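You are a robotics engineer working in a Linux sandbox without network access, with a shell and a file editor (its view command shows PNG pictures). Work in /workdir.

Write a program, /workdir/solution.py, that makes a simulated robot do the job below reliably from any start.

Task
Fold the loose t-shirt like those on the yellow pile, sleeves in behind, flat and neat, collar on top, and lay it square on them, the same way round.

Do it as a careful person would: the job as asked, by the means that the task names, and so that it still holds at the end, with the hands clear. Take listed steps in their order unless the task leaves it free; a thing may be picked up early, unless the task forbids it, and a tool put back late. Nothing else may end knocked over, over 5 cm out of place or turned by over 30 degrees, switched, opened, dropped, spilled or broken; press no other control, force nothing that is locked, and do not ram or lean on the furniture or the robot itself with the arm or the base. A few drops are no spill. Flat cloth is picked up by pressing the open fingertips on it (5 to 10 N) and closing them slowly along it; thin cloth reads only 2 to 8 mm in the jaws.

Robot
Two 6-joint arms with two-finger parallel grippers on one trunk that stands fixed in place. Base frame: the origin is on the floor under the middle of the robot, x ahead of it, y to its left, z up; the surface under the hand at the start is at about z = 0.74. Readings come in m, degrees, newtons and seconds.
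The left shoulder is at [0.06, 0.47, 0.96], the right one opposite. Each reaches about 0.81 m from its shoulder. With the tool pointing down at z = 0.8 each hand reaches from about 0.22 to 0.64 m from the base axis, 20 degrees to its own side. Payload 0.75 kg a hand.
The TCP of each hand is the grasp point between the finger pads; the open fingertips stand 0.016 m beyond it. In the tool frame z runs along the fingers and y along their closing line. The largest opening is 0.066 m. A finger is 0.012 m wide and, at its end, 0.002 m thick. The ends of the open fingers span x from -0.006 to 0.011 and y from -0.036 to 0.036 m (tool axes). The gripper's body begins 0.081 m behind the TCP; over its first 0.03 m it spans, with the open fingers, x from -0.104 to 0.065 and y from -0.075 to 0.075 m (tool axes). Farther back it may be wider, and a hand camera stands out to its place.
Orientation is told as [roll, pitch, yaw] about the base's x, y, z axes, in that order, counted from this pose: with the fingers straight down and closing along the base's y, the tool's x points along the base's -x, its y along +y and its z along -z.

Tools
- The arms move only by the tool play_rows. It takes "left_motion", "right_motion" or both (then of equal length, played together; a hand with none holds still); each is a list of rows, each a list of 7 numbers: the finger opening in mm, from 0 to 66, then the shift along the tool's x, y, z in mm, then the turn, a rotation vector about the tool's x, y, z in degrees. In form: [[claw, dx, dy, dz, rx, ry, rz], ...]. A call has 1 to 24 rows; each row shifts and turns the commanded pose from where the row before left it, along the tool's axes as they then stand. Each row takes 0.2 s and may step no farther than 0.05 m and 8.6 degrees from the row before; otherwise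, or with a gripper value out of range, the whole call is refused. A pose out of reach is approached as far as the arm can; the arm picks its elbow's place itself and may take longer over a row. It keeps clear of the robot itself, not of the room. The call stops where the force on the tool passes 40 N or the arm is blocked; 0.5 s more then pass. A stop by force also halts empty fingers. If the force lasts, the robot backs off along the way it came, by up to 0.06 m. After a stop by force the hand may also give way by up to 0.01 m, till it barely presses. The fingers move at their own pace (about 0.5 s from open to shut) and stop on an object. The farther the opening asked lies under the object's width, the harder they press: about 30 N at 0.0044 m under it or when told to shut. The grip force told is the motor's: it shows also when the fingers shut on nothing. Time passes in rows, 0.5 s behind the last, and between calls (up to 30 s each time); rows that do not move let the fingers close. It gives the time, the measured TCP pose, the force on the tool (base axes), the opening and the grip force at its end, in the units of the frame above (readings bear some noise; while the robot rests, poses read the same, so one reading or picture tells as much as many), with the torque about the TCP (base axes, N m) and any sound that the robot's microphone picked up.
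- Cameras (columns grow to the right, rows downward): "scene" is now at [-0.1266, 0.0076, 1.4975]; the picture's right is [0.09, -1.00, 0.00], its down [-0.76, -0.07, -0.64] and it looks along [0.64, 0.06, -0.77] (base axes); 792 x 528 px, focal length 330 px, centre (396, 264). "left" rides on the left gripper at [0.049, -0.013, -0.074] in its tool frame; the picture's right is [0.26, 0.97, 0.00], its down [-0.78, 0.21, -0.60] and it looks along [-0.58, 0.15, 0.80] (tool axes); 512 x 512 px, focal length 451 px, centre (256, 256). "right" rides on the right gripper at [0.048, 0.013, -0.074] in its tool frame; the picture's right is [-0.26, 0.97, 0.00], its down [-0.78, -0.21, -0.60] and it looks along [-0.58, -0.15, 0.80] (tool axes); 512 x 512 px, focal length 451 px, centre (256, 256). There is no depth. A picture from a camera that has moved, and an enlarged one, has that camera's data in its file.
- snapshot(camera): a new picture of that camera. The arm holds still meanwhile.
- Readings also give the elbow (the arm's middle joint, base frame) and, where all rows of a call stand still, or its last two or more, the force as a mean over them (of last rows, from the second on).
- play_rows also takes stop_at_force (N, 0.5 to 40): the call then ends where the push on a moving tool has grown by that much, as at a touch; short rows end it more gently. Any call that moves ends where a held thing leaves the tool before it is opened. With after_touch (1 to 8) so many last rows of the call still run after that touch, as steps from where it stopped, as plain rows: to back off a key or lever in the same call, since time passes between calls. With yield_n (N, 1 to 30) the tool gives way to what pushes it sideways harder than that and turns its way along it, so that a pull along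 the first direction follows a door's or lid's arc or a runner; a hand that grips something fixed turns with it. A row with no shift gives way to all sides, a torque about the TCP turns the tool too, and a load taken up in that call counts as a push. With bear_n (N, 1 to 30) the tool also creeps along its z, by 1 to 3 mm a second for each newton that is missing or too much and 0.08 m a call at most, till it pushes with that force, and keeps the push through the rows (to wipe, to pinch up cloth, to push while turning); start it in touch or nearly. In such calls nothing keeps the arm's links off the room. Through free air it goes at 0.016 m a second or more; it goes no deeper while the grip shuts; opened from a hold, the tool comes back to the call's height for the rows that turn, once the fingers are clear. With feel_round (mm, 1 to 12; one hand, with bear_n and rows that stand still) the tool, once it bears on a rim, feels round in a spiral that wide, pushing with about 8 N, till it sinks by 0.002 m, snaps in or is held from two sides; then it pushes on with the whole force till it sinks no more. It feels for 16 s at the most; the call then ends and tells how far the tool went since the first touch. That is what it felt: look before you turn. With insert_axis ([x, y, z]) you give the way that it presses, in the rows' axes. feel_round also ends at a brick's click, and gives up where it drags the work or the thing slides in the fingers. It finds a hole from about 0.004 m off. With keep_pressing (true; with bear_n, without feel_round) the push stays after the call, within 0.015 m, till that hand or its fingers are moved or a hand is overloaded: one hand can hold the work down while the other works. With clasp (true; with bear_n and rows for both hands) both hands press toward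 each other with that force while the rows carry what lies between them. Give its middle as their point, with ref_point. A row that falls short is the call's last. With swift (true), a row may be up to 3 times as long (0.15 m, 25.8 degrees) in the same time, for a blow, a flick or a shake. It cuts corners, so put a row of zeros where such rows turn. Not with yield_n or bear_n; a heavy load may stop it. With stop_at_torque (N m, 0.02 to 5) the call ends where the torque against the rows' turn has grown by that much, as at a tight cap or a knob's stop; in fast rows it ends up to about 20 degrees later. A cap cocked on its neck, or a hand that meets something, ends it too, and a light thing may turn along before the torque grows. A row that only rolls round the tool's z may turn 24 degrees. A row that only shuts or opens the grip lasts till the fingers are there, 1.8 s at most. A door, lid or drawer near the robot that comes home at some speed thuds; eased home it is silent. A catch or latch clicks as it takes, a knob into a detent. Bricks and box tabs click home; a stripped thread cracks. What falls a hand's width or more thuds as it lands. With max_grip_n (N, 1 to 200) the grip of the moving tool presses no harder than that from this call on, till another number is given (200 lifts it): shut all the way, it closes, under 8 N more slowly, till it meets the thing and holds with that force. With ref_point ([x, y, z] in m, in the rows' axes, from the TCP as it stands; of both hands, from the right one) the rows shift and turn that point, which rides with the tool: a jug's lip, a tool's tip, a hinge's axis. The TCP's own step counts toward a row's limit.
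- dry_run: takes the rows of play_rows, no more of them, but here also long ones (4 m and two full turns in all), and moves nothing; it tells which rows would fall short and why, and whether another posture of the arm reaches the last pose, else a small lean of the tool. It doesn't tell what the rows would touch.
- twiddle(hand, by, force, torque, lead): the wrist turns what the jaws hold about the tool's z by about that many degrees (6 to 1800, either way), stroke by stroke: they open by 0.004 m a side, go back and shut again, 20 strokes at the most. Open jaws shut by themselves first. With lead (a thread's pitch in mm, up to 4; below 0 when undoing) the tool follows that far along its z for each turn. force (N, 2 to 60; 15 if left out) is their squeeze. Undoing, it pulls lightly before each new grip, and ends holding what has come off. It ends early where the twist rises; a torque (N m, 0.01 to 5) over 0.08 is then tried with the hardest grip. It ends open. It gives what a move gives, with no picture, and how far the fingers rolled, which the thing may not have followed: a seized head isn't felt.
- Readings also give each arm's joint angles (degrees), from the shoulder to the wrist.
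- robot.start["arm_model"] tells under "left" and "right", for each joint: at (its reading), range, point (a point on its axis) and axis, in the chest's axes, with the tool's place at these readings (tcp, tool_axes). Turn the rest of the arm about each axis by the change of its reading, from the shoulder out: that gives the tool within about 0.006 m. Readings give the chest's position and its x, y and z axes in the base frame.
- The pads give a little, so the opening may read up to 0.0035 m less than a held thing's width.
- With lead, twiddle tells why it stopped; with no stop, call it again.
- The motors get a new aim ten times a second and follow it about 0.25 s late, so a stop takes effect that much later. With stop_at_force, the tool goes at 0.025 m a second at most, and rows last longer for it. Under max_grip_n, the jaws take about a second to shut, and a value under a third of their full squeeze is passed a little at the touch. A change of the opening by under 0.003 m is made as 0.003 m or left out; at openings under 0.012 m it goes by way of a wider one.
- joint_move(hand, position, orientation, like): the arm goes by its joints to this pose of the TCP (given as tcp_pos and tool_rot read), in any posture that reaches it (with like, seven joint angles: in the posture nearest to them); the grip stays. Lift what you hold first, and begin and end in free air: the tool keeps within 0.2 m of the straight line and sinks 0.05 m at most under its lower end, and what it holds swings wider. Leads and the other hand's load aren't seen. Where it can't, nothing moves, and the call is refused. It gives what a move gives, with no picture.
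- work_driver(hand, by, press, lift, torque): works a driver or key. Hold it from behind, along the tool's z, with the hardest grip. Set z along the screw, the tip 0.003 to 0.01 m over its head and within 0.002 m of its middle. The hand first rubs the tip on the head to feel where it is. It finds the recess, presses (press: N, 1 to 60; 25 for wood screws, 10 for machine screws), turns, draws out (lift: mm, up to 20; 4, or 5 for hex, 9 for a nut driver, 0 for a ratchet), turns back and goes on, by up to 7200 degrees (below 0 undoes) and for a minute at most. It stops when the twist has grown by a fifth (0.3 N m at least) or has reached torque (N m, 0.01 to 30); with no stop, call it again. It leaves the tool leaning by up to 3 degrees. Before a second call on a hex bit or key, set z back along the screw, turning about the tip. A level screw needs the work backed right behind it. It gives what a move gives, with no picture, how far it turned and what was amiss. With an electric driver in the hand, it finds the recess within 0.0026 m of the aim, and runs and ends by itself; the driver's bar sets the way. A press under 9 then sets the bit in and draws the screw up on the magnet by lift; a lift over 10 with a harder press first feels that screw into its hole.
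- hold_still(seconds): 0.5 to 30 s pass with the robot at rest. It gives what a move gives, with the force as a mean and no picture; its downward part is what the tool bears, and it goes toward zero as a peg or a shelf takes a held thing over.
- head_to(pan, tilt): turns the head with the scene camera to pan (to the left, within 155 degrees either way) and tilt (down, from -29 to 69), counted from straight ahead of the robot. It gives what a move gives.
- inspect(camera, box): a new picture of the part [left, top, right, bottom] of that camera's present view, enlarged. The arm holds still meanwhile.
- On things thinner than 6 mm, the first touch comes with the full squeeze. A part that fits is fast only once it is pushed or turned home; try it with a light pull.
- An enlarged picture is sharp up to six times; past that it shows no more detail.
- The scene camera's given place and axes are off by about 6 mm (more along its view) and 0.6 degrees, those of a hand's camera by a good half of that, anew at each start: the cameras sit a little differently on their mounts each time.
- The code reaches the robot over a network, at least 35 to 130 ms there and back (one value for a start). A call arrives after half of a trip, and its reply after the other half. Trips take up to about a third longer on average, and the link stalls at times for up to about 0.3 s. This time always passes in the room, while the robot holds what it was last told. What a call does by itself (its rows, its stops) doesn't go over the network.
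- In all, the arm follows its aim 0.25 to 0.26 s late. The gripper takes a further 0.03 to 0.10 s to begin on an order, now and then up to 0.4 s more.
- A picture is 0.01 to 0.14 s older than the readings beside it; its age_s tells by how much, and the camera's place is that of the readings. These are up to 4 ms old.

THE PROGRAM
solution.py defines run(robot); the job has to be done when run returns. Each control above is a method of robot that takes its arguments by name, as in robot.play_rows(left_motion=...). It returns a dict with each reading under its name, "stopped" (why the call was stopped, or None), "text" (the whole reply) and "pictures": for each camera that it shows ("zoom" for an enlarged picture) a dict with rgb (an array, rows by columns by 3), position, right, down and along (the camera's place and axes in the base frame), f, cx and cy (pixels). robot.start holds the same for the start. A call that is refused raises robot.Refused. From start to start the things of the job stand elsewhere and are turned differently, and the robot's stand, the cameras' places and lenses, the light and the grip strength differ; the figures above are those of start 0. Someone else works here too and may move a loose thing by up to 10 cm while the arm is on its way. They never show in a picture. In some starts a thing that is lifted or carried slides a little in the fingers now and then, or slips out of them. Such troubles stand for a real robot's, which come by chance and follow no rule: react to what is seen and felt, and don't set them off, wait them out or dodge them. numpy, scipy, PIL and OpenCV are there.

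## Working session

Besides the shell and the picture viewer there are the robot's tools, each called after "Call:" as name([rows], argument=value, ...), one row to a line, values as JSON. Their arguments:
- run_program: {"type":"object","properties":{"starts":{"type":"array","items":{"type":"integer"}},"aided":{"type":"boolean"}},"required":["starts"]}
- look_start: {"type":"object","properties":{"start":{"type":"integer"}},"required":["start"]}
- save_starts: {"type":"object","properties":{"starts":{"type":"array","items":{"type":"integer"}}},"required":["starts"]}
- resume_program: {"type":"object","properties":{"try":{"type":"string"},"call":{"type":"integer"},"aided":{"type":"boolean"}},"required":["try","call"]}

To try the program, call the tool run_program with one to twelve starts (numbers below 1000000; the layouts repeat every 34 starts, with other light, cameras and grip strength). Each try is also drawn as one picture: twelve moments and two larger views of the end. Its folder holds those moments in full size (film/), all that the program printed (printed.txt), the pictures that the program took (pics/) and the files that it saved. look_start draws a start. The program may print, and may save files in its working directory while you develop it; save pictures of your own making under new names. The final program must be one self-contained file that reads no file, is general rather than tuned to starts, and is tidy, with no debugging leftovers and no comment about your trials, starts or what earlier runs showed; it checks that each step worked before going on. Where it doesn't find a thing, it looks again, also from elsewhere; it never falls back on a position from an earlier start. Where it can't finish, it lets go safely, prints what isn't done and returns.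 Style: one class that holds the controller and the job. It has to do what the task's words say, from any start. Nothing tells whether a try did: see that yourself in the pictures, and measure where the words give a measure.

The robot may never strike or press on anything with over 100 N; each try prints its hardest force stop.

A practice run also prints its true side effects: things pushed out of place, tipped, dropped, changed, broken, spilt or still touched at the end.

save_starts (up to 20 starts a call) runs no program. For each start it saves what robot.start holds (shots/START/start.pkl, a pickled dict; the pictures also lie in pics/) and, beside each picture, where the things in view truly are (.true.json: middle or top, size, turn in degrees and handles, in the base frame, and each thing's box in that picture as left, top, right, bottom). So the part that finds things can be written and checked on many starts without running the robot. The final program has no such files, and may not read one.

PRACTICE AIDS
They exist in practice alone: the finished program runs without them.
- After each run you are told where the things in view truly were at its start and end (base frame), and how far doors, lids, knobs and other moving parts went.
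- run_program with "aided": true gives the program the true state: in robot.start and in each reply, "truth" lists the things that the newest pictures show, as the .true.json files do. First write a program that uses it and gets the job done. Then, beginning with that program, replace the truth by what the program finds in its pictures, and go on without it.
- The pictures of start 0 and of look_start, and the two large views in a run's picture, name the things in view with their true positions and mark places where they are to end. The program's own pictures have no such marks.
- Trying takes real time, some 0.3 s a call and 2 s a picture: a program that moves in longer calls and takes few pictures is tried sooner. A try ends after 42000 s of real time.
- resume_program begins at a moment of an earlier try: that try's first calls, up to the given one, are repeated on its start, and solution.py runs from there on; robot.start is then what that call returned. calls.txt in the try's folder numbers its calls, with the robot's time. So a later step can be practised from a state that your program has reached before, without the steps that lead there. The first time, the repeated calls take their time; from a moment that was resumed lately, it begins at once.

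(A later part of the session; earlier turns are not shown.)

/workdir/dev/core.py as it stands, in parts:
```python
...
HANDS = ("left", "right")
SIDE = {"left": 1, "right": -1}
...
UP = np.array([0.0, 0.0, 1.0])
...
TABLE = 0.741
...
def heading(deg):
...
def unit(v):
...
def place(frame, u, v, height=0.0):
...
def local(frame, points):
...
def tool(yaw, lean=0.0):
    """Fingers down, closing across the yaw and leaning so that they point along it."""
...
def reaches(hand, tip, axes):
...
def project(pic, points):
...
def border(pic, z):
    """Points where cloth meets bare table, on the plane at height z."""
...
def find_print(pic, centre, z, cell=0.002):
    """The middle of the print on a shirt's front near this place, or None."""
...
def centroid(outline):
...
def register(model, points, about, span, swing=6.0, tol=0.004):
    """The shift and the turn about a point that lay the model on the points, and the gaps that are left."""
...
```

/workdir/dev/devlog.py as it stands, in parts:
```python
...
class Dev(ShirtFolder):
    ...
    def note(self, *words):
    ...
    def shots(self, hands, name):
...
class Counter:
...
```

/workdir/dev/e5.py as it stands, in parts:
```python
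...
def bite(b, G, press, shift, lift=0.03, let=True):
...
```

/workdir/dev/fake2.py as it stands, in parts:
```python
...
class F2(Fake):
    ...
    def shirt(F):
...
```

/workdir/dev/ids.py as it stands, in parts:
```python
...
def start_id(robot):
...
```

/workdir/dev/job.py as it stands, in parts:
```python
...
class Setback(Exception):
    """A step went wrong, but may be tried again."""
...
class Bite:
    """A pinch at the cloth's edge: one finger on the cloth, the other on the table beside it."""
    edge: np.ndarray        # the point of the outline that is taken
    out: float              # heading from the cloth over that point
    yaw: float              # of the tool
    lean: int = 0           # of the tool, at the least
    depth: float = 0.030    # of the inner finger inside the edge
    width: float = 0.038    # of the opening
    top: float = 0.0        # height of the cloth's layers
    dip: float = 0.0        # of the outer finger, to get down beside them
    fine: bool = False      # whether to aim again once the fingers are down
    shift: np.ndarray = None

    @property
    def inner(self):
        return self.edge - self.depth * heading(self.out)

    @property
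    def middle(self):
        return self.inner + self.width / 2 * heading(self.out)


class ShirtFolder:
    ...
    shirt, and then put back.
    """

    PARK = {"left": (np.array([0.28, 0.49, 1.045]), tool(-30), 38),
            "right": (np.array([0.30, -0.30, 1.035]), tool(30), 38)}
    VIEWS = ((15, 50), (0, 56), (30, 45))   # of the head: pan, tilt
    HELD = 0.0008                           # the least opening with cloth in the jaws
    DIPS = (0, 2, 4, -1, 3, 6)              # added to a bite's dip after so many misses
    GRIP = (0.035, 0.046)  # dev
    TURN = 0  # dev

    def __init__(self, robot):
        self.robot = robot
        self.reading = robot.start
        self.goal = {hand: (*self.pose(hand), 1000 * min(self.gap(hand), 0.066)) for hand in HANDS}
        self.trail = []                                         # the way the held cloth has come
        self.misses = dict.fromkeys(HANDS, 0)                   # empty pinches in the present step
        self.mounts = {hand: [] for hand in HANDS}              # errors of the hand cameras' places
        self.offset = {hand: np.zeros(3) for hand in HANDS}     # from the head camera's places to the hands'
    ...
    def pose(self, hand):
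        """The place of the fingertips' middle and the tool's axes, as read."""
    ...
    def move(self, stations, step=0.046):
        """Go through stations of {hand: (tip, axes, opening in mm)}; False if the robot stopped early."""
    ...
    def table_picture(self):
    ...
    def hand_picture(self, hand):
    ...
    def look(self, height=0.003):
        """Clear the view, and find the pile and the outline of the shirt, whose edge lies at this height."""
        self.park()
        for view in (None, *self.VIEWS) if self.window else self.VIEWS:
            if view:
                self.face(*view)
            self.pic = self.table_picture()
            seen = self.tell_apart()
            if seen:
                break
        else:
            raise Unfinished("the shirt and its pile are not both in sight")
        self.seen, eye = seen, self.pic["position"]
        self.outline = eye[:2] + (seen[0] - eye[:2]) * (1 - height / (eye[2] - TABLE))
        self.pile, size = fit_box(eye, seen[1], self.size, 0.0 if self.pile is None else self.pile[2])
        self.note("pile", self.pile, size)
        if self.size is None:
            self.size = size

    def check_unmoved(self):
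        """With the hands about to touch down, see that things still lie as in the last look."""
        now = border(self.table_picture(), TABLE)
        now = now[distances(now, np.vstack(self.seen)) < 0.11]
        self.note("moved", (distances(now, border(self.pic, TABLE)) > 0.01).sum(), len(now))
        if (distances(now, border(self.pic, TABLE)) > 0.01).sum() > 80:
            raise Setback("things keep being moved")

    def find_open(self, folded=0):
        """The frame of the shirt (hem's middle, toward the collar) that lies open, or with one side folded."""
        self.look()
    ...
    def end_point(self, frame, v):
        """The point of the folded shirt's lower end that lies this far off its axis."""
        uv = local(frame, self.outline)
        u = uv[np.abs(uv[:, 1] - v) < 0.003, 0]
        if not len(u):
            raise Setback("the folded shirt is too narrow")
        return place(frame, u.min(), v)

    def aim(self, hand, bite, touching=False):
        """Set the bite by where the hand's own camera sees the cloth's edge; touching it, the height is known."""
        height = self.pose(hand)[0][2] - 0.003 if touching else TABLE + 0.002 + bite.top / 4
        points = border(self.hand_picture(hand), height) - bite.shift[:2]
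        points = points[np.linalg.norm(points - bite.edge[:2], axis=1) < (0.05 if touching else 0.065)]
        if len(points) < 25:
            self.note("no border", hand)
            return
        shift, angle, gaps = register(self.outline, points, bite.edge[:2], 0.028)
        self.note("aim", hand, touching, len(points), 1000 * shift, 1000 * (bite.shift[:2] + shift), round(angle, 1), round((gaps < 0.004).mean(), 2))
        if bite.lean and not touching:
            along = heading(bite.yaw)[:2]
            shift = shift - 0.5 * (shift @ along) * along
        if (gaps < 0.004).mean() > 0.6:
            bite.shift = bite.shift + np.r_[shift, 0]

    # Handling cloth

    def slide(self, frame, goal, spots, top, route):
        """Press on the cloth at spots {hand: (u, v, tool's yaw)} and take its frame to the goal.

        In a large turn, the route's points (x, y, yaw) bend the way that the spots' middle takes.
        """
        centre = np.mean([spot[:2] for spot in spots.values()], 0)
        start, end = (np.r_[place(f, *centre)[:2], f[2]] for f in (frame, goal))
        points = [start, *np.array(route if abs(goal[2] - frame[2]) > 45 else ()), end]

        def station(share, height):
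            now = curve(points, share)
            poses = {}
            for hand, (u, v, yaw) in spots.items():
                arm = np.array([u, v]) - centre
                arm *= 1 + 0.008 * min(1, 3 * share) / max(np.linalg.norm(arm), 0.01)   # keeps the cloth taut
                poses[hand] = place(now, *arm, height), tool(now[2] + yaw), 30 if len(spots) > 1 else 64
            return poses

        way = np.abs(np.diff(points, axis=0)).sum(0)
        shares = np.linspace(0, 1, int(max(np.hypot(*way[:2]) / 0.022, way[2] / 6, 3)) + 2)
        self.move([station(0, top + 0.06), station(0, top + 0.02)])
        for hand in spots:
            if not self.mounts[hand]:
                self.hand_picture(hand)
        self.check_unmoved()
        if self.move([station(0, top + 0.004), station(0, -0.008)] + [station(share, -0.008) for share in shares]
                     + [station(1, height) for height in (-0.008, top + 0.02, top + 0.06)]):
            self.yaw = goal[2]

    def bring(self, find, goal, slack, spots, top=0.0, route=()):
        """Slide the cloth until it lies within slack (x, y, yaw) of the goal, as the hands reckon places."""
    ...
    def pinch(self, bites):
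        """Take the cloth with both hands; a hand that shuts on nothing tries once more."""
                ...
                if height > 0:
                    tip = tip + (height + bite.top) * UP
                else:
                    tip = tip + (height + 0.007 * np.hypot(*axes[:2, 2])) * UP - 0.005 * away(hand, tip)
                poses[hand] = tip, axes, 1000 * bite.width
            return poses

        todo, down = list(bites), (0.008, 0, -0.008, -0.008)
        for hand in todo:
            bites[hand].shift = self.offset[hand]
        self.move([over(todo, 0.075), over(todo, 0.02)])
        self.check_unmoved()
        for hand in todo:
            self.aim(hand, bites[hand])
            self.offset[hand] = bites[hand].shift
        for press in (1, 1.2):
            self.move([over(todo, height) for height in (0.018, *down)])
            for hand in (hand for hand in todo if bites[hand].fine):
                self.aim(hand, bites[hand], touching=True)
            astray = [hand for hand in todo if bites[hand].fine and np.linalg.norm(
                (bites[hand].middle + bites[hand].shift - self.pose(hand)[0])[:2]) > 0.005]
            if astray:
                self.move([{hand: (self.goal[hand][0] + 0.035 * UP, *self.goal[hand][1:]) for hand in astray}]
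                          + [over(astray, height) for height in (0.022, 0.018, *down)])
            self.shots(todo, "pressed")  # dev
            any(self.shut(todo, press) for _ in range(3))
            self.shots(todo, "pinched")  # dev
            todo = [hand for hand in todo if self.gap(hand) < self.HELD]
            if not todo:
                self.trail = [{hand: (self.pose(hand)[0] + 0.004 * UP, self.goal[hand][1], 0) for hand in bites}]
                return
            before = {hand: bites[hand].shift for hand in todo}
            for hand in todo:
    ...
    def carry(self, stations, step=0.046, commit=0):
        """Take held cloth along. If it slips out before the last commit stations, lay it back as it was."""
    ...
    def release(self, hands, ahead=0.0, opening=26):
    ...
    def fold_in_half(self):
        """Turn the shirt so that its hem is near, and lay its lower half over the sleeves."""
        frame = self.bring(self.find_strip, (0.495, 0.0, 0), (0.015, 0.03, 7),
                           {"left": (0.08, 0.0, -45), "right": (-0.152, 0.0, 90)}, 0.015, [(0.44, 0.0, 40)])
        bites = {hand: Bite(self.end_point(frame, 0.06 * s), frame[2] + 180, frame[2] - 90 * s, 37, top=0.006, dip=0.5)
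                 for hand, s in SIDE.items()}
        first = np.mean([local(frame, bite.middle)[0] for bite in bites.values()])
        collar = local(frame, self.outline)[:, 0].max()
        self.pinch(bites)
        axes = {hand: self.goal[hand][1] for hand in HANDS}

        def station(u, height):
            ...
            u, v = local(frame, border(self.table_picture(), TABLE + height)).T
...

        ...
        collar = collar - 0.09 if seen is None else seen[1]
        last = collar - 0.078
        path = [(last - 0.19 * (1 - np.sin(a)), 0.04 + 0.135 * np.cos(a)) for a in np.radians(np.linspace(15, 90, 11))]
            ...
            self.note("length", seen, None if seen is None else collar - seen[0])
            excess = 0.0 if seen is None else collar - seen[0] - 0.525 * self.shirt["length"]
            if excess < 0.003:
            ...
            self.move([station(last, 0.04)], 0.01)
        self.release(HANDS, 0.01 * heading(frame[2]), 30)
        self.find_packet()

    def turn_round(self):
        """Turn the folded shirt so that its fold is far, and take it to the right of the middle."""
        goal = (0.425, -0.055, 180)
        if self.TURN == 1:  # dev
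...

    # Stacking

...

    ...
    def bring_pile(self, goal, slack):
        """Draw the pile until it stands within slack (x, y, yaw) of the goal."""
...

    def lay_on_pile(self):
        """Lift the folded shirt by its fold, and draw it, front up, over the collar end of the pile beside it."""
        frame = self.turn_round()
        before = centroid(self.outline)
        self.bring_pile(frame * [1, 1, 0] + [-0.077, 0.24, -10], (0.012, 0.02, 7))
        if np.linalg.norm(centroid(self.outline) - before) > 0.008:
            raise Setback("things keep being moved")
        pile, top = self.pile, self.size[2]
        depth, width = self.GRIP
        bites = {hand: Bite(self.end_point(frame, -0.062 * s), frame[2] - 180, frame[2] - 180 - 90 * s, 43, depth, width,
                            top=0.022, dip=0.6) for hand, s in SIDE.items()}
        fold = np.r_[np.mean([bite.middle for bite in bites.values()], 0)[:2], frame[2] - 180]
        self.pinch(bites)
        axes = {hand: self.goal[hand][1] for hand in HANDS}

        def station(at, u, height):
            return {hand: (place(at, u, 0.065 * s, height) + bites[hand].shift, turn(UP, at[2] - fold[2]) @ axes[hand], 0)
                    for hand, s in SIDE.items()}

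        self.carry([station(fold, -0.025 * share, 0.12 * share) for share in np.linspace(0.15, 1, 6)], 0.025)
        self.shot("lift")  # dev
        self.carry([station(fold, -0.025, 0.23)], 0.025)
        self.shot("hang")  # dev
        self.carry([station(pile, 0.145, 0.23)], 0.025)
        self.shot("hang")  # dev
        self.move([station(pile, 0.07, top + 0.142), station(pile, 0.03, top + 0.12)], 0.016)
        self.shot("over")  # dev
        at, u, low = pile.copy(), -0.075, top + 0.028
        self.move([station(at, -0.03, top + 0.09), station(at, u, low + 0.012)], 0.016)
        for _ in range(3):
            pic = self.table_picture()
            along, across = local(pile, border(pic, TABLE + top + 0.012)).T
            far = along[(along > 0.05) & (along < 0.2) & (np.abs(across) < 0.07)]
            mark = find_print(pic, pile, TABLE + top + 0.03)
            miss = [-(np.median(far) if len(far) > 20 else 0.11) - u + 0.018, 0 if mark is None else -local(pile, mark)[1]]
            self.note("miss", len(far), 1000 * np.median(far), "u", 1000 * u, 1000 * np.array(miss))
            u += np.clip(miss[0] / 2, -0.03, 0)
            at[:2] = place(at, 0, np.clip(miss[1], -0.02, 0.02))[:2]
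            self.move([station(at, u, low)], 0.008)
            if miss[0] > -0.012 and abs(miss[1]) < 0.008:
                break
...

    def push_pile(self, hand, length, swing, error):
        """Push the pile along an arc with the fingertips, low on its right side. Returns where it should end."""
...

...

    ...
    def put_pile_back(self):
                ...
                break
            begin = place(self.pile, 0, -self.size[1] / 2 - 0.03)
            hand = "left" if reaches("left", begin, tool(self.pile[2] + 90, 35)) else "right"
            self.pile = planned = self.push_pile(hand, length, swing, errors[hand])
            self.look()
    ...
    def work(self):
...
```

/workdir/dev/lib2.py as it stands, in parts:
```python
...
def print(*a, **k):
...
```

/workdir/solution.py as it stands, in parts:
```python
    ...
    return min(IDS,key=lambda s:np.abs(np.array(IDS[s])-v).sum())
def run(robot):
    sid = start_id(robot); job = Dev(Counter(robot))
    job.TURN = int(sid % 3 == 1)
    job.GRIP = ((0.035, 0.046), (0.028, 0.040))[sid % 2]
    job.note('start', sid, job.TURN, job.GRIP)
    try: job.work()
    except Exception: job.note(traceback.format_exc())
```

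View /workdir/view/a.png

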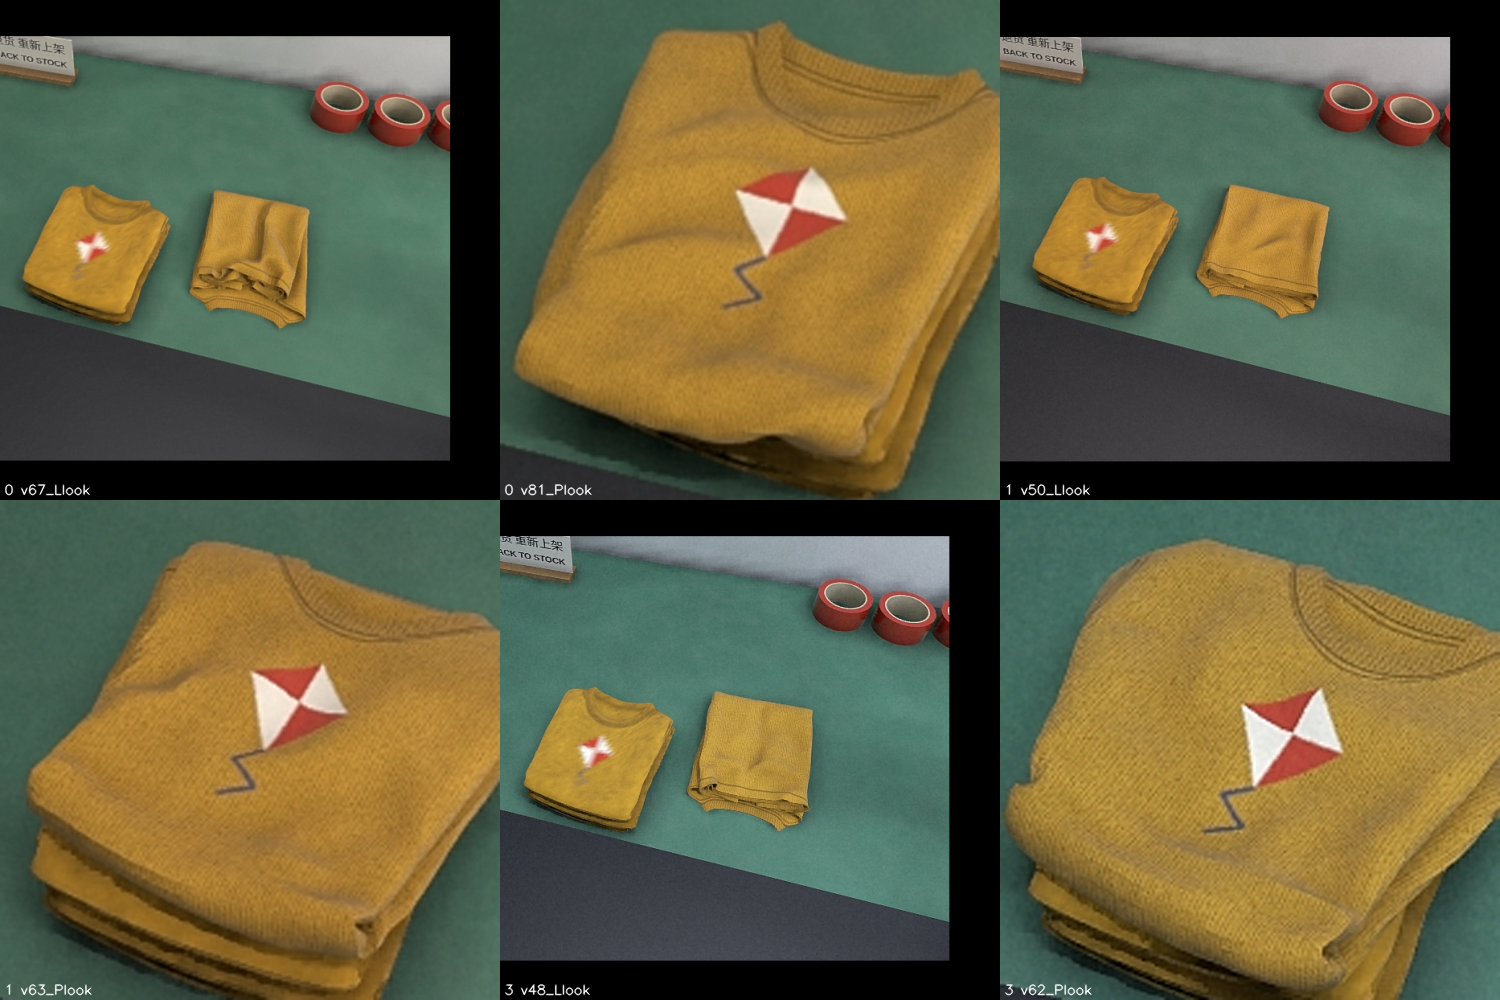

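```bash
cd /workdir/dev; cp job.py job13.py; cp core.py core13.py; cat >> core.py <<'E'


def find_tips(pic, tip, axes):
    """How far ahead of their reading, the way they lean, the head camera shows the fingertips; or None."""
    way = unit(axes[:, 2] * [1, 1, 0])
    ahead, aside = np.meshgrid(np.arange(-0.04, 0.035, 0.001), np.arange(-0.05, 0.05, 0.001))
    uv = project(pic, tip + ahead[..., None] * way + aside[..., None] * np.cross(UP, way)).astype(np.float32)
    smooth = cv2.GaussianBlur(pic["rgb"].astype(np.float32), (0, 0), 0.8)
    r, g, b = cv2.split(cv2.remap(smooth, uv[..., 0], uv[..., 1], cv2.INTER_LINEAR))
    lit = np.maximum(r, g)
    grey = (lit - np.minimum(r, b) < 0.22 * lit + 4) & (lit < 0.6 * np.percentile(lit, 70))
    labels = cv2.connectedComponents(cv2.morphologyEx(grey.astype(np.uint8), cv2.MORPH_OPEN, np.ones((5, 5))))[1]
    fingers = np.isin(labels, np.setdiff1d(labels[:, 0], 0))
    return ahead[fingers].max() if fingers.any() and not fingers[:, -1].any() else None
E
python3 - <<'E'
s=open('job.py').read()
def rep(a,b,n=1):
    global s
    assert s.count(a)==n,(a,s.count(a)); s=s.replace(a,b)
rep('''        now = border(self.table_picture(), TABLE)
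        now = now[''','''        pic = self.table_picture()
        now = border(pic, TABLE)
        now = now[''')
rep('''            raise Setback("things keep being moved")

    def find_open''','''            raise Setback("things keep being moved")
        return pic

    def find_open''')
rep('''        u = uv[np.abs(uv[:, 1] - v) < 0.003, 0]
        if not len(u):
            raise Setback("the folded shirt is too narrow")
        return place(frame, u.min(), v)
''','''        u = uv[(np.abs(uv[:, 1] - v) < 0.007) & (uv[:, 0] < 0), 0]
        if not len(u):
            raise Setback("the folded shirt is too narrow")
        return place(frame, np.median(u), v)
''')
a=s.index('    def aim(self'); b=s.index('    # Handling cloth')
s=s[:a]+'''    def aim(self, hand, bite, above):
        """Set the bite by where the hand's own camera sees the cloth's edge.

        That camera is unsure along the way that it looks, so there the picture from above is asked.
        """
        points = border(self.hand_picture(hand), TABLE + 0.002 + bite.top / 4) - bite.shift[:2]
        points = points[np.linalg.norm(points - bite.edge[:2], axis=1) < 0.065]
        shift = np.zeros(3)
        if len(points) >= 25:
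            seen, _, gaps = register(self.outline, points, bite.edge[:2], 0.028)
            self.note("aim", hand, len(points), 1000 * seen, 1000 * (bite.shift[:2] + seen), round((gaps < 0.004).mean(), 2))
            shift[:2] = seen * ((gaps < 0.004).mean() > 0.6)
        if bite.lean:
            way, ahead = heading(bite.yaw), find_tips(above, *self.pose(hand))
            wanted = 0.3 * shift @ way if ahead is None else 0.003 - ahead - bite.shift @ way
            shift += (wanted - shift @ way) * way
            self.note("tips", hand, ahead, 1000 * (bite.shift + shift))
        bite.shift = bite.shift + shift

'''+s[b:]
rep('''    fine: bool = False      # whether to aim again once the fingers are down
''','')
rep('''        self.check_unmoved()
        for hand in todo:
            self.aim(hand, bites[hand])
''','''        above = self.check_unmoved()
        for hand in todo:
            self.aim(hand, bites[hand], above)
''')
a=s.index('            for hand in (hand for hand in todo if bites[hand].fine)'); b=s.index('            self.shots(todo, "pressed")')
s=s[:a]+s[b:]
rep('''            for hand in todo:
                self.aim(hand, bites[hand])
''','''            above = self.table_picture()
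            for hand in todo:
                self.aim(hand, bites[hand], above)
''')
rep('37, top=0.006, dip=0.5)','37, 0.027, 0.036, 0.006, 0.5)')
rep('last = collar - 0.078','last = collar - 0.068')
rep('0.525 * self.shirt["length"]','0.515 * self.shirt["length"]')
rep('self.release(HANDS, 0.01 * heading(frame[2]), 30)','self.release(HANDS, 0.022 * heading(frame[2]), 32)')
a=s.index('        goal = (0.425, -0.055, 180)'); b=s.index('    # Stacking')
s=s[:a]+'''        return self.bring(self.find_packet, (0.41, -0.145, 180), (0.015, 0.02, 7), {"right": (-0.01, 0.0, -112)}, 0.025,
                          [(0.40, -0.07, 0)])

'''+s[b:]
a=s.index('    def lay_on_pile'); b=s.index('    def push_pile')
s=s[:a]+'''    def lay_on_pile(self):
        """Take the folded shirt by its shoulders and hem together, and lay it, front up, on the pile beside it."""
        frame = self.turn_round() - [0, 0, 180]
        before = centroid(self.outline)
        self.bring_pile(np.array([0.40, frame[1] + 0.295, -12]), (0.015, 0.015, 7))
        if np.linalg.norm(centroid(self.outline) - before) > 0.008:
            raise Setback("things keep being moved")
        pile, top = self.pile, self.size[2]
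        depth, dip = self.GRIP
        bites = {hand: Bite(self.end_point(frame, 0.063 * s), frame[2] + 180, frame[2] - 90 * s, 37,
                            depth, depth + 0.006, 0.016, dip) for hand, s in SIDE.items()}
        grip = np.r_[np.mean([bite.middle for bite in bites.values()], 0)[:2], frame[2]]
        self.pinch(bites)

        def station(at, u, height):
            return {hand: (place(at, u, 0.066 * s, height) + bites[hand].shift, tool(at[2] - 90 * s, 40), 0)
                    for hand, s in SIDE.items()}

        self.carry([station(grip, 0.03, 0.11)], 0.02)
        self.shot("lift")  # dev
        self.shots(HANDS, "lifted")  # dev
        self.carry([station(grip, 0.03, 0.2), station(grip, 0.01, 0.28)], 0.03)
        self.shot("hang")  # dev
        self.carry([station(pile, -0.135, 0.28), station(pile, -0.135, top + 0.16)], 0.03)
        self.shot("hang")  # dev
        at, u, low = pile.copy(), 0.035, top + 0.03
        self.move([station(at, *point) for point in (
            (-0.08, top + 0.135), (-0.03, top + 0.115), (0.01, top + 0.085), (0.028, top + 0.055), (u, low + 0.005))], 0.018)
        for _ in range(3):
            mark = find_print(self.table_picture(), pile, TABLE + top + 0.03)
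            miss = np.array([0.06 - u, 0.0]) if mark is None else [0.003, 0.0] - local(pile, mark)
            self.note("miss", mark, "u", 1000 * u, 1000 * miss)
            u += np.clip(miss[0], 0, 0.03)
            at[:2] = place(at, 0, np.clip(miss[1], -0.02, 0.02))[:2]
            self.move([station(at, u, low)], 0.008)
            if miss[0] < 0.008 and abs(miss[1]) < 0.008:
                break
        self.shot("last")  # dev
        self.release(HANDS, 0.03 * heading(pile[2]), 40)
        self.stacked, self.size = True, self.size + [0.0, 0.0, 0.025]

'''+s[b:]
rep('    TURN = 0  # dev\n','')
rep('GRIP = (0.035, 0.046)','GRIP = (0.046, 8)')
open('job.py','w').write(s)
open('e13.py','w').write('''def run(robot):
    sid = start_id(robot); job = Dev(Counter(robot))
    k = [0,1,2,3,4,5,8,9,12,14,16,19].index(sid)
    job.GRIP = ((0.042, 0.052)[k % 2], (4, 8, 12)[k % 3])
    job.note('start', sid, job.GRIP)
    try: job.work()
    except Exception: job.note(traceback.format_exc())
''')
E
cat core.py job.py devlog.py ids.py e13.py > ../solution.py; python3 fake3.py 9 4 2>&1 | uniq | grep -v table | cut -c1-200; cat fake.py
```

```text
  reach right [0.469 0.115 0.987] 0.619
  reach right [0.486 0.156 0.98 ] 0.651
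  reach right [0.503 0.197 0.973] 0.685
  reach right [0.52  0.238 0.967] 0.722
  reach right [0.538 0.28  0.96 ] 0.761
  reach right [0.555 0.321 0.953] 0.802
  reach right [0.555 0.321 0.915] 0.798
  reach right [0.555 0.321 0.878] 0.796
  reach right [0.555 0.321 0.84 ] 0.796
  reach right [0.555 0.321 0.803] 0.797
  reach right [0.555 0.321 0.781] 0.799
  reach right [0.555 0.323 0.769] 0.801
  reach right [0.553 0.327 0.763] 0.804
  reach right [0.549 0.337 0.76 ] 0.810
  reach right [0.543 0.352 0.759] 0.819
  reach right [0.542 0.357 0.759] 0.823
  reach right [0.54  0.362 0.759] 0.827
  reach right [0.54  0.362 0.759] 0.827
  reach right [0.551 0.337 0.773] 0.810
  reach right [0.551 0.335 0.818] 0.806
  reach right [0.552 0.333 0.863] 0.805
  reach right [0.553 0.332 0.908] 0.806
  reach right [0.553 0.33  0.953] 0.809
  reach right [0.537 0.291 0.959] 0.770
  reach right [0.521 0.251 0.966] 0.732
  reach right [0.505 0.212 0.972] 0.697
  reach right [0.489 0.173 0.979] 0.664
  reach right [0.473 0.134 0.985] 0.633
  drawn [ 0.401  0.172 -9.215]
  push right [  0.1 -28.8] [  0.419   0.24  -27.931]
  push left [  0.12 -10.24] [  0.485   0.331 -33.569]
  push left [ 0.13 54.63] [ 0.499  0.449 22.565]
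9 time 200.8 calls 144 [ 0.499  0.449 22.565]

  platform 13 0.176 {'left': array([0.251, 0.126, 0.777]), 'right': array([ 0.361, -0.194,  0.777])}
  platform 15 0.173 {'left': array([0.249, 0.13 , 0.749]), 'right': array([ 0.357, -0.198,  0.749])}
  platform 18 0.173 {'left': array([0.249, 0.13 , 0.74 ]), 'right': array([ 0.357, -0.198,  0.74 ])}
  platform 21 0.185 {'left': array([0.473, 0.149, 0.791]), 'right': array([ 0.464, -0.188,  0.781])}
  platform 57 0.19 {'left': array([0.284, 0.085, 0.782]), 'right': array([ 0.273, -0.047,  0.782])}
  platform 59 0.188 {'left': array([0.282, 0.089, 0.752]), 'right': array([ 0.271, -0.052,  0.752])}
  platform 62 0.188 {'left': array([0.282, 0.089, 0.743]), 'right': array([ 0.271, -0.052,  0.743])}
  drawn [  0.401   0.156 -14.986]
  push right [  0.11 -20.87] [  0.438   0.209 -25.68 ]
  push left [ 0.13 -0.84] [  0.494   0.32  -27.634]
  push left [ 0.07 25.84] [ 0.509  0.387 -1.932]
  push left [ 0.07 23.08] [ 0.507  0.441 21.067]
  lean 142 57 {'left': array([0.283, 0.488, 1.061]), 'right': array([0.555, 0.321, 0.803])}
  lean 144 58 {'left': array([0.283, 0.488, 1.061]), 'right': array([0.553, 0.33 , 0.953])}
  push right [0.01 0.74] [ 0.499  0.455 17.878]
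  lean 145 57 {'left': array([0.283, 0.488, 1.061]), 'right': array([ 0.303, -0.298,  1.051])}
4 time 218.5 calls 148 [ 0.499  0.455 17.878]

"""A kinematic stand-in that checks row limits and catches crashes before a real run."""
import pickle, sys, os, numpy as np
from scipy.spatial.transform import Rotation as Rot
R0=np.diag([-1.,1,-1])
class Fake:
    class Refused(Exception): pass
    def __init__(s,sid):
        s.start=pickle.load(open(f'/workdir/shots/{sid}/start.pkl','rb')); s.st=dict(s.start); s.t=0; s.n=0
        s.p={h:np.array(s.start[h+'_tcp_pos']) for h in('left','right')}
        s.R={h:Rot.from_euler('xyz',s.start[h+'_tool_rot'],degrees=True).as_matrix()@R0 for h in s.p}
    def rep(s,pics={}):
        d=dict(s.st); d['truth']=[{'name':'folded t-shirt','centre':[0.48,0.45,0.792],'yaw':-90}]; d['time']=s.t; d['pictures']=pics; s.n+=1
        for h in s.p:
            d[h+'_tcp_pos']=list(s.p[h]); d[h+'_tool_rot']=list(Rot.from_matrix(s.R[h]@R0).as_euler('xyz',degrees=True))
        return d
    def play_rows(s,left_motion=None,right_motion=None,**k):
        if left_motion and right_motion: assert len(left_motion)==len(right_motion)
        for h,m in(('left',left_motion),('right',right_motion)):
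            if not m: continue
            assert 1<=len(m)<=24; n=len(m)
            for r in m:
                lim=3 if k.get('swift') else 1
                assert 0<=r[0]<=66,r
                assert np.linalg.norm(r[1:4])<=50*lim,(h,r)
                assert np.linalg.norm(r[4:])<=8.6*lim or (np.abs(r[1:6]).max()<1e-6 and abs(r[6])<=24),(h,r)
                s.p[h]=s.p[h]+s.R[h]@np.array(r[1:4])/1000; s.R[h]=s.R[h]@Rot.from_rotvec(np.radians(r[4:])).as_matrix()
                w=s.p[h]-0.2*s.R[h][:,2]-[0.06,0.47 if h=='left' else -0.47,0.96]
                if np.linalg.norm(w)>0.606: sys.stderr.write(f'  reach {h} {s.p[h].round(3)} {np.linalg.norm(w):.3f}\n')
                B=np.array([[x,y,z] for x in(-.104,.065) for y in(-.075,.075) for z in(-.081,-.111)])@s.R[h].T+s.p[h]
                if B[:,1].max()>0.615: sys.stderr.write(f'  wall {h} {s.p[h].round(3)}\n')
                if B[:,2].min()<0.745: sys.stderr.write(f'  table {h} {s.p[h].round(3)} {B[:,2].min():.3f}\n')
            s.st[h+'_finger_gap']=max(m[-1][0],3.5)/1000
        s.t+=0.2*n+0.7
        return s.rep()
    def head_to(s,**k): return s.rep()
    def hold_still(s,seconds): s.t+=seconds; return s.rep()
    def snapshot(s,camera): return s.rep({camera:s.start['pictures'][camera]})
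    def inspect(s,camera,box): return s.rep({'zoom':s.start['pictures'][camera]})
if __name__=='__main__':
    os.makedirs('/tmp/fk',exist_ok=True); os.chdir('/tmp/fk')
    for sid in sys.argv[1:]:
        g={}; exec(compile(open('/workdir/solution.py').read(),'solution','exec'),g)
        f=Fake(int(sid)); g['run'](f); print(sid,'time',round(f.t,1),'calls',f.n)
```

```bash
cd /workdir/dev; python3 - <<'E'
s=open('job.py').read()
a='''            begin = place(self.pile, 0, -self.size[1] / 2 - 0.03)
            hand = "left" if reaches("left", begin, tool(self.pile[2] + 90, 35)) else "right"
'''
b='''            begin = place(self.pile, 0, -self.size[1] / 2 - 0.03), tool(self.pile[2] + 90, 35)
            hand = "right" if reaches("right", *begin) and not reaches("left", *begin) else "left"
'''
if a in s: open('job.py','w').write(s.replace(a,b))
print(a in s)
E
cat core.py job.py devlog.py ids.py e13.py > ../solution.py; python3 fake3.py 9 2>&1 | uniq | grep -v table | cut -c1-160 | head -30
```

```text
True
  drawn [ 0.401  0.172 -9.215]
  push right [  0.1 -28.8] [  0.419   0.24  -27.931]
  push left [  0.12 -10.24] [  0.485   0.331 -33.569]
  push left [ 0.13 54.63] [ 0.499  0.449 22.565]
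9 time 200.8 calls 144 [ 0.499  0.449 22.565]
```

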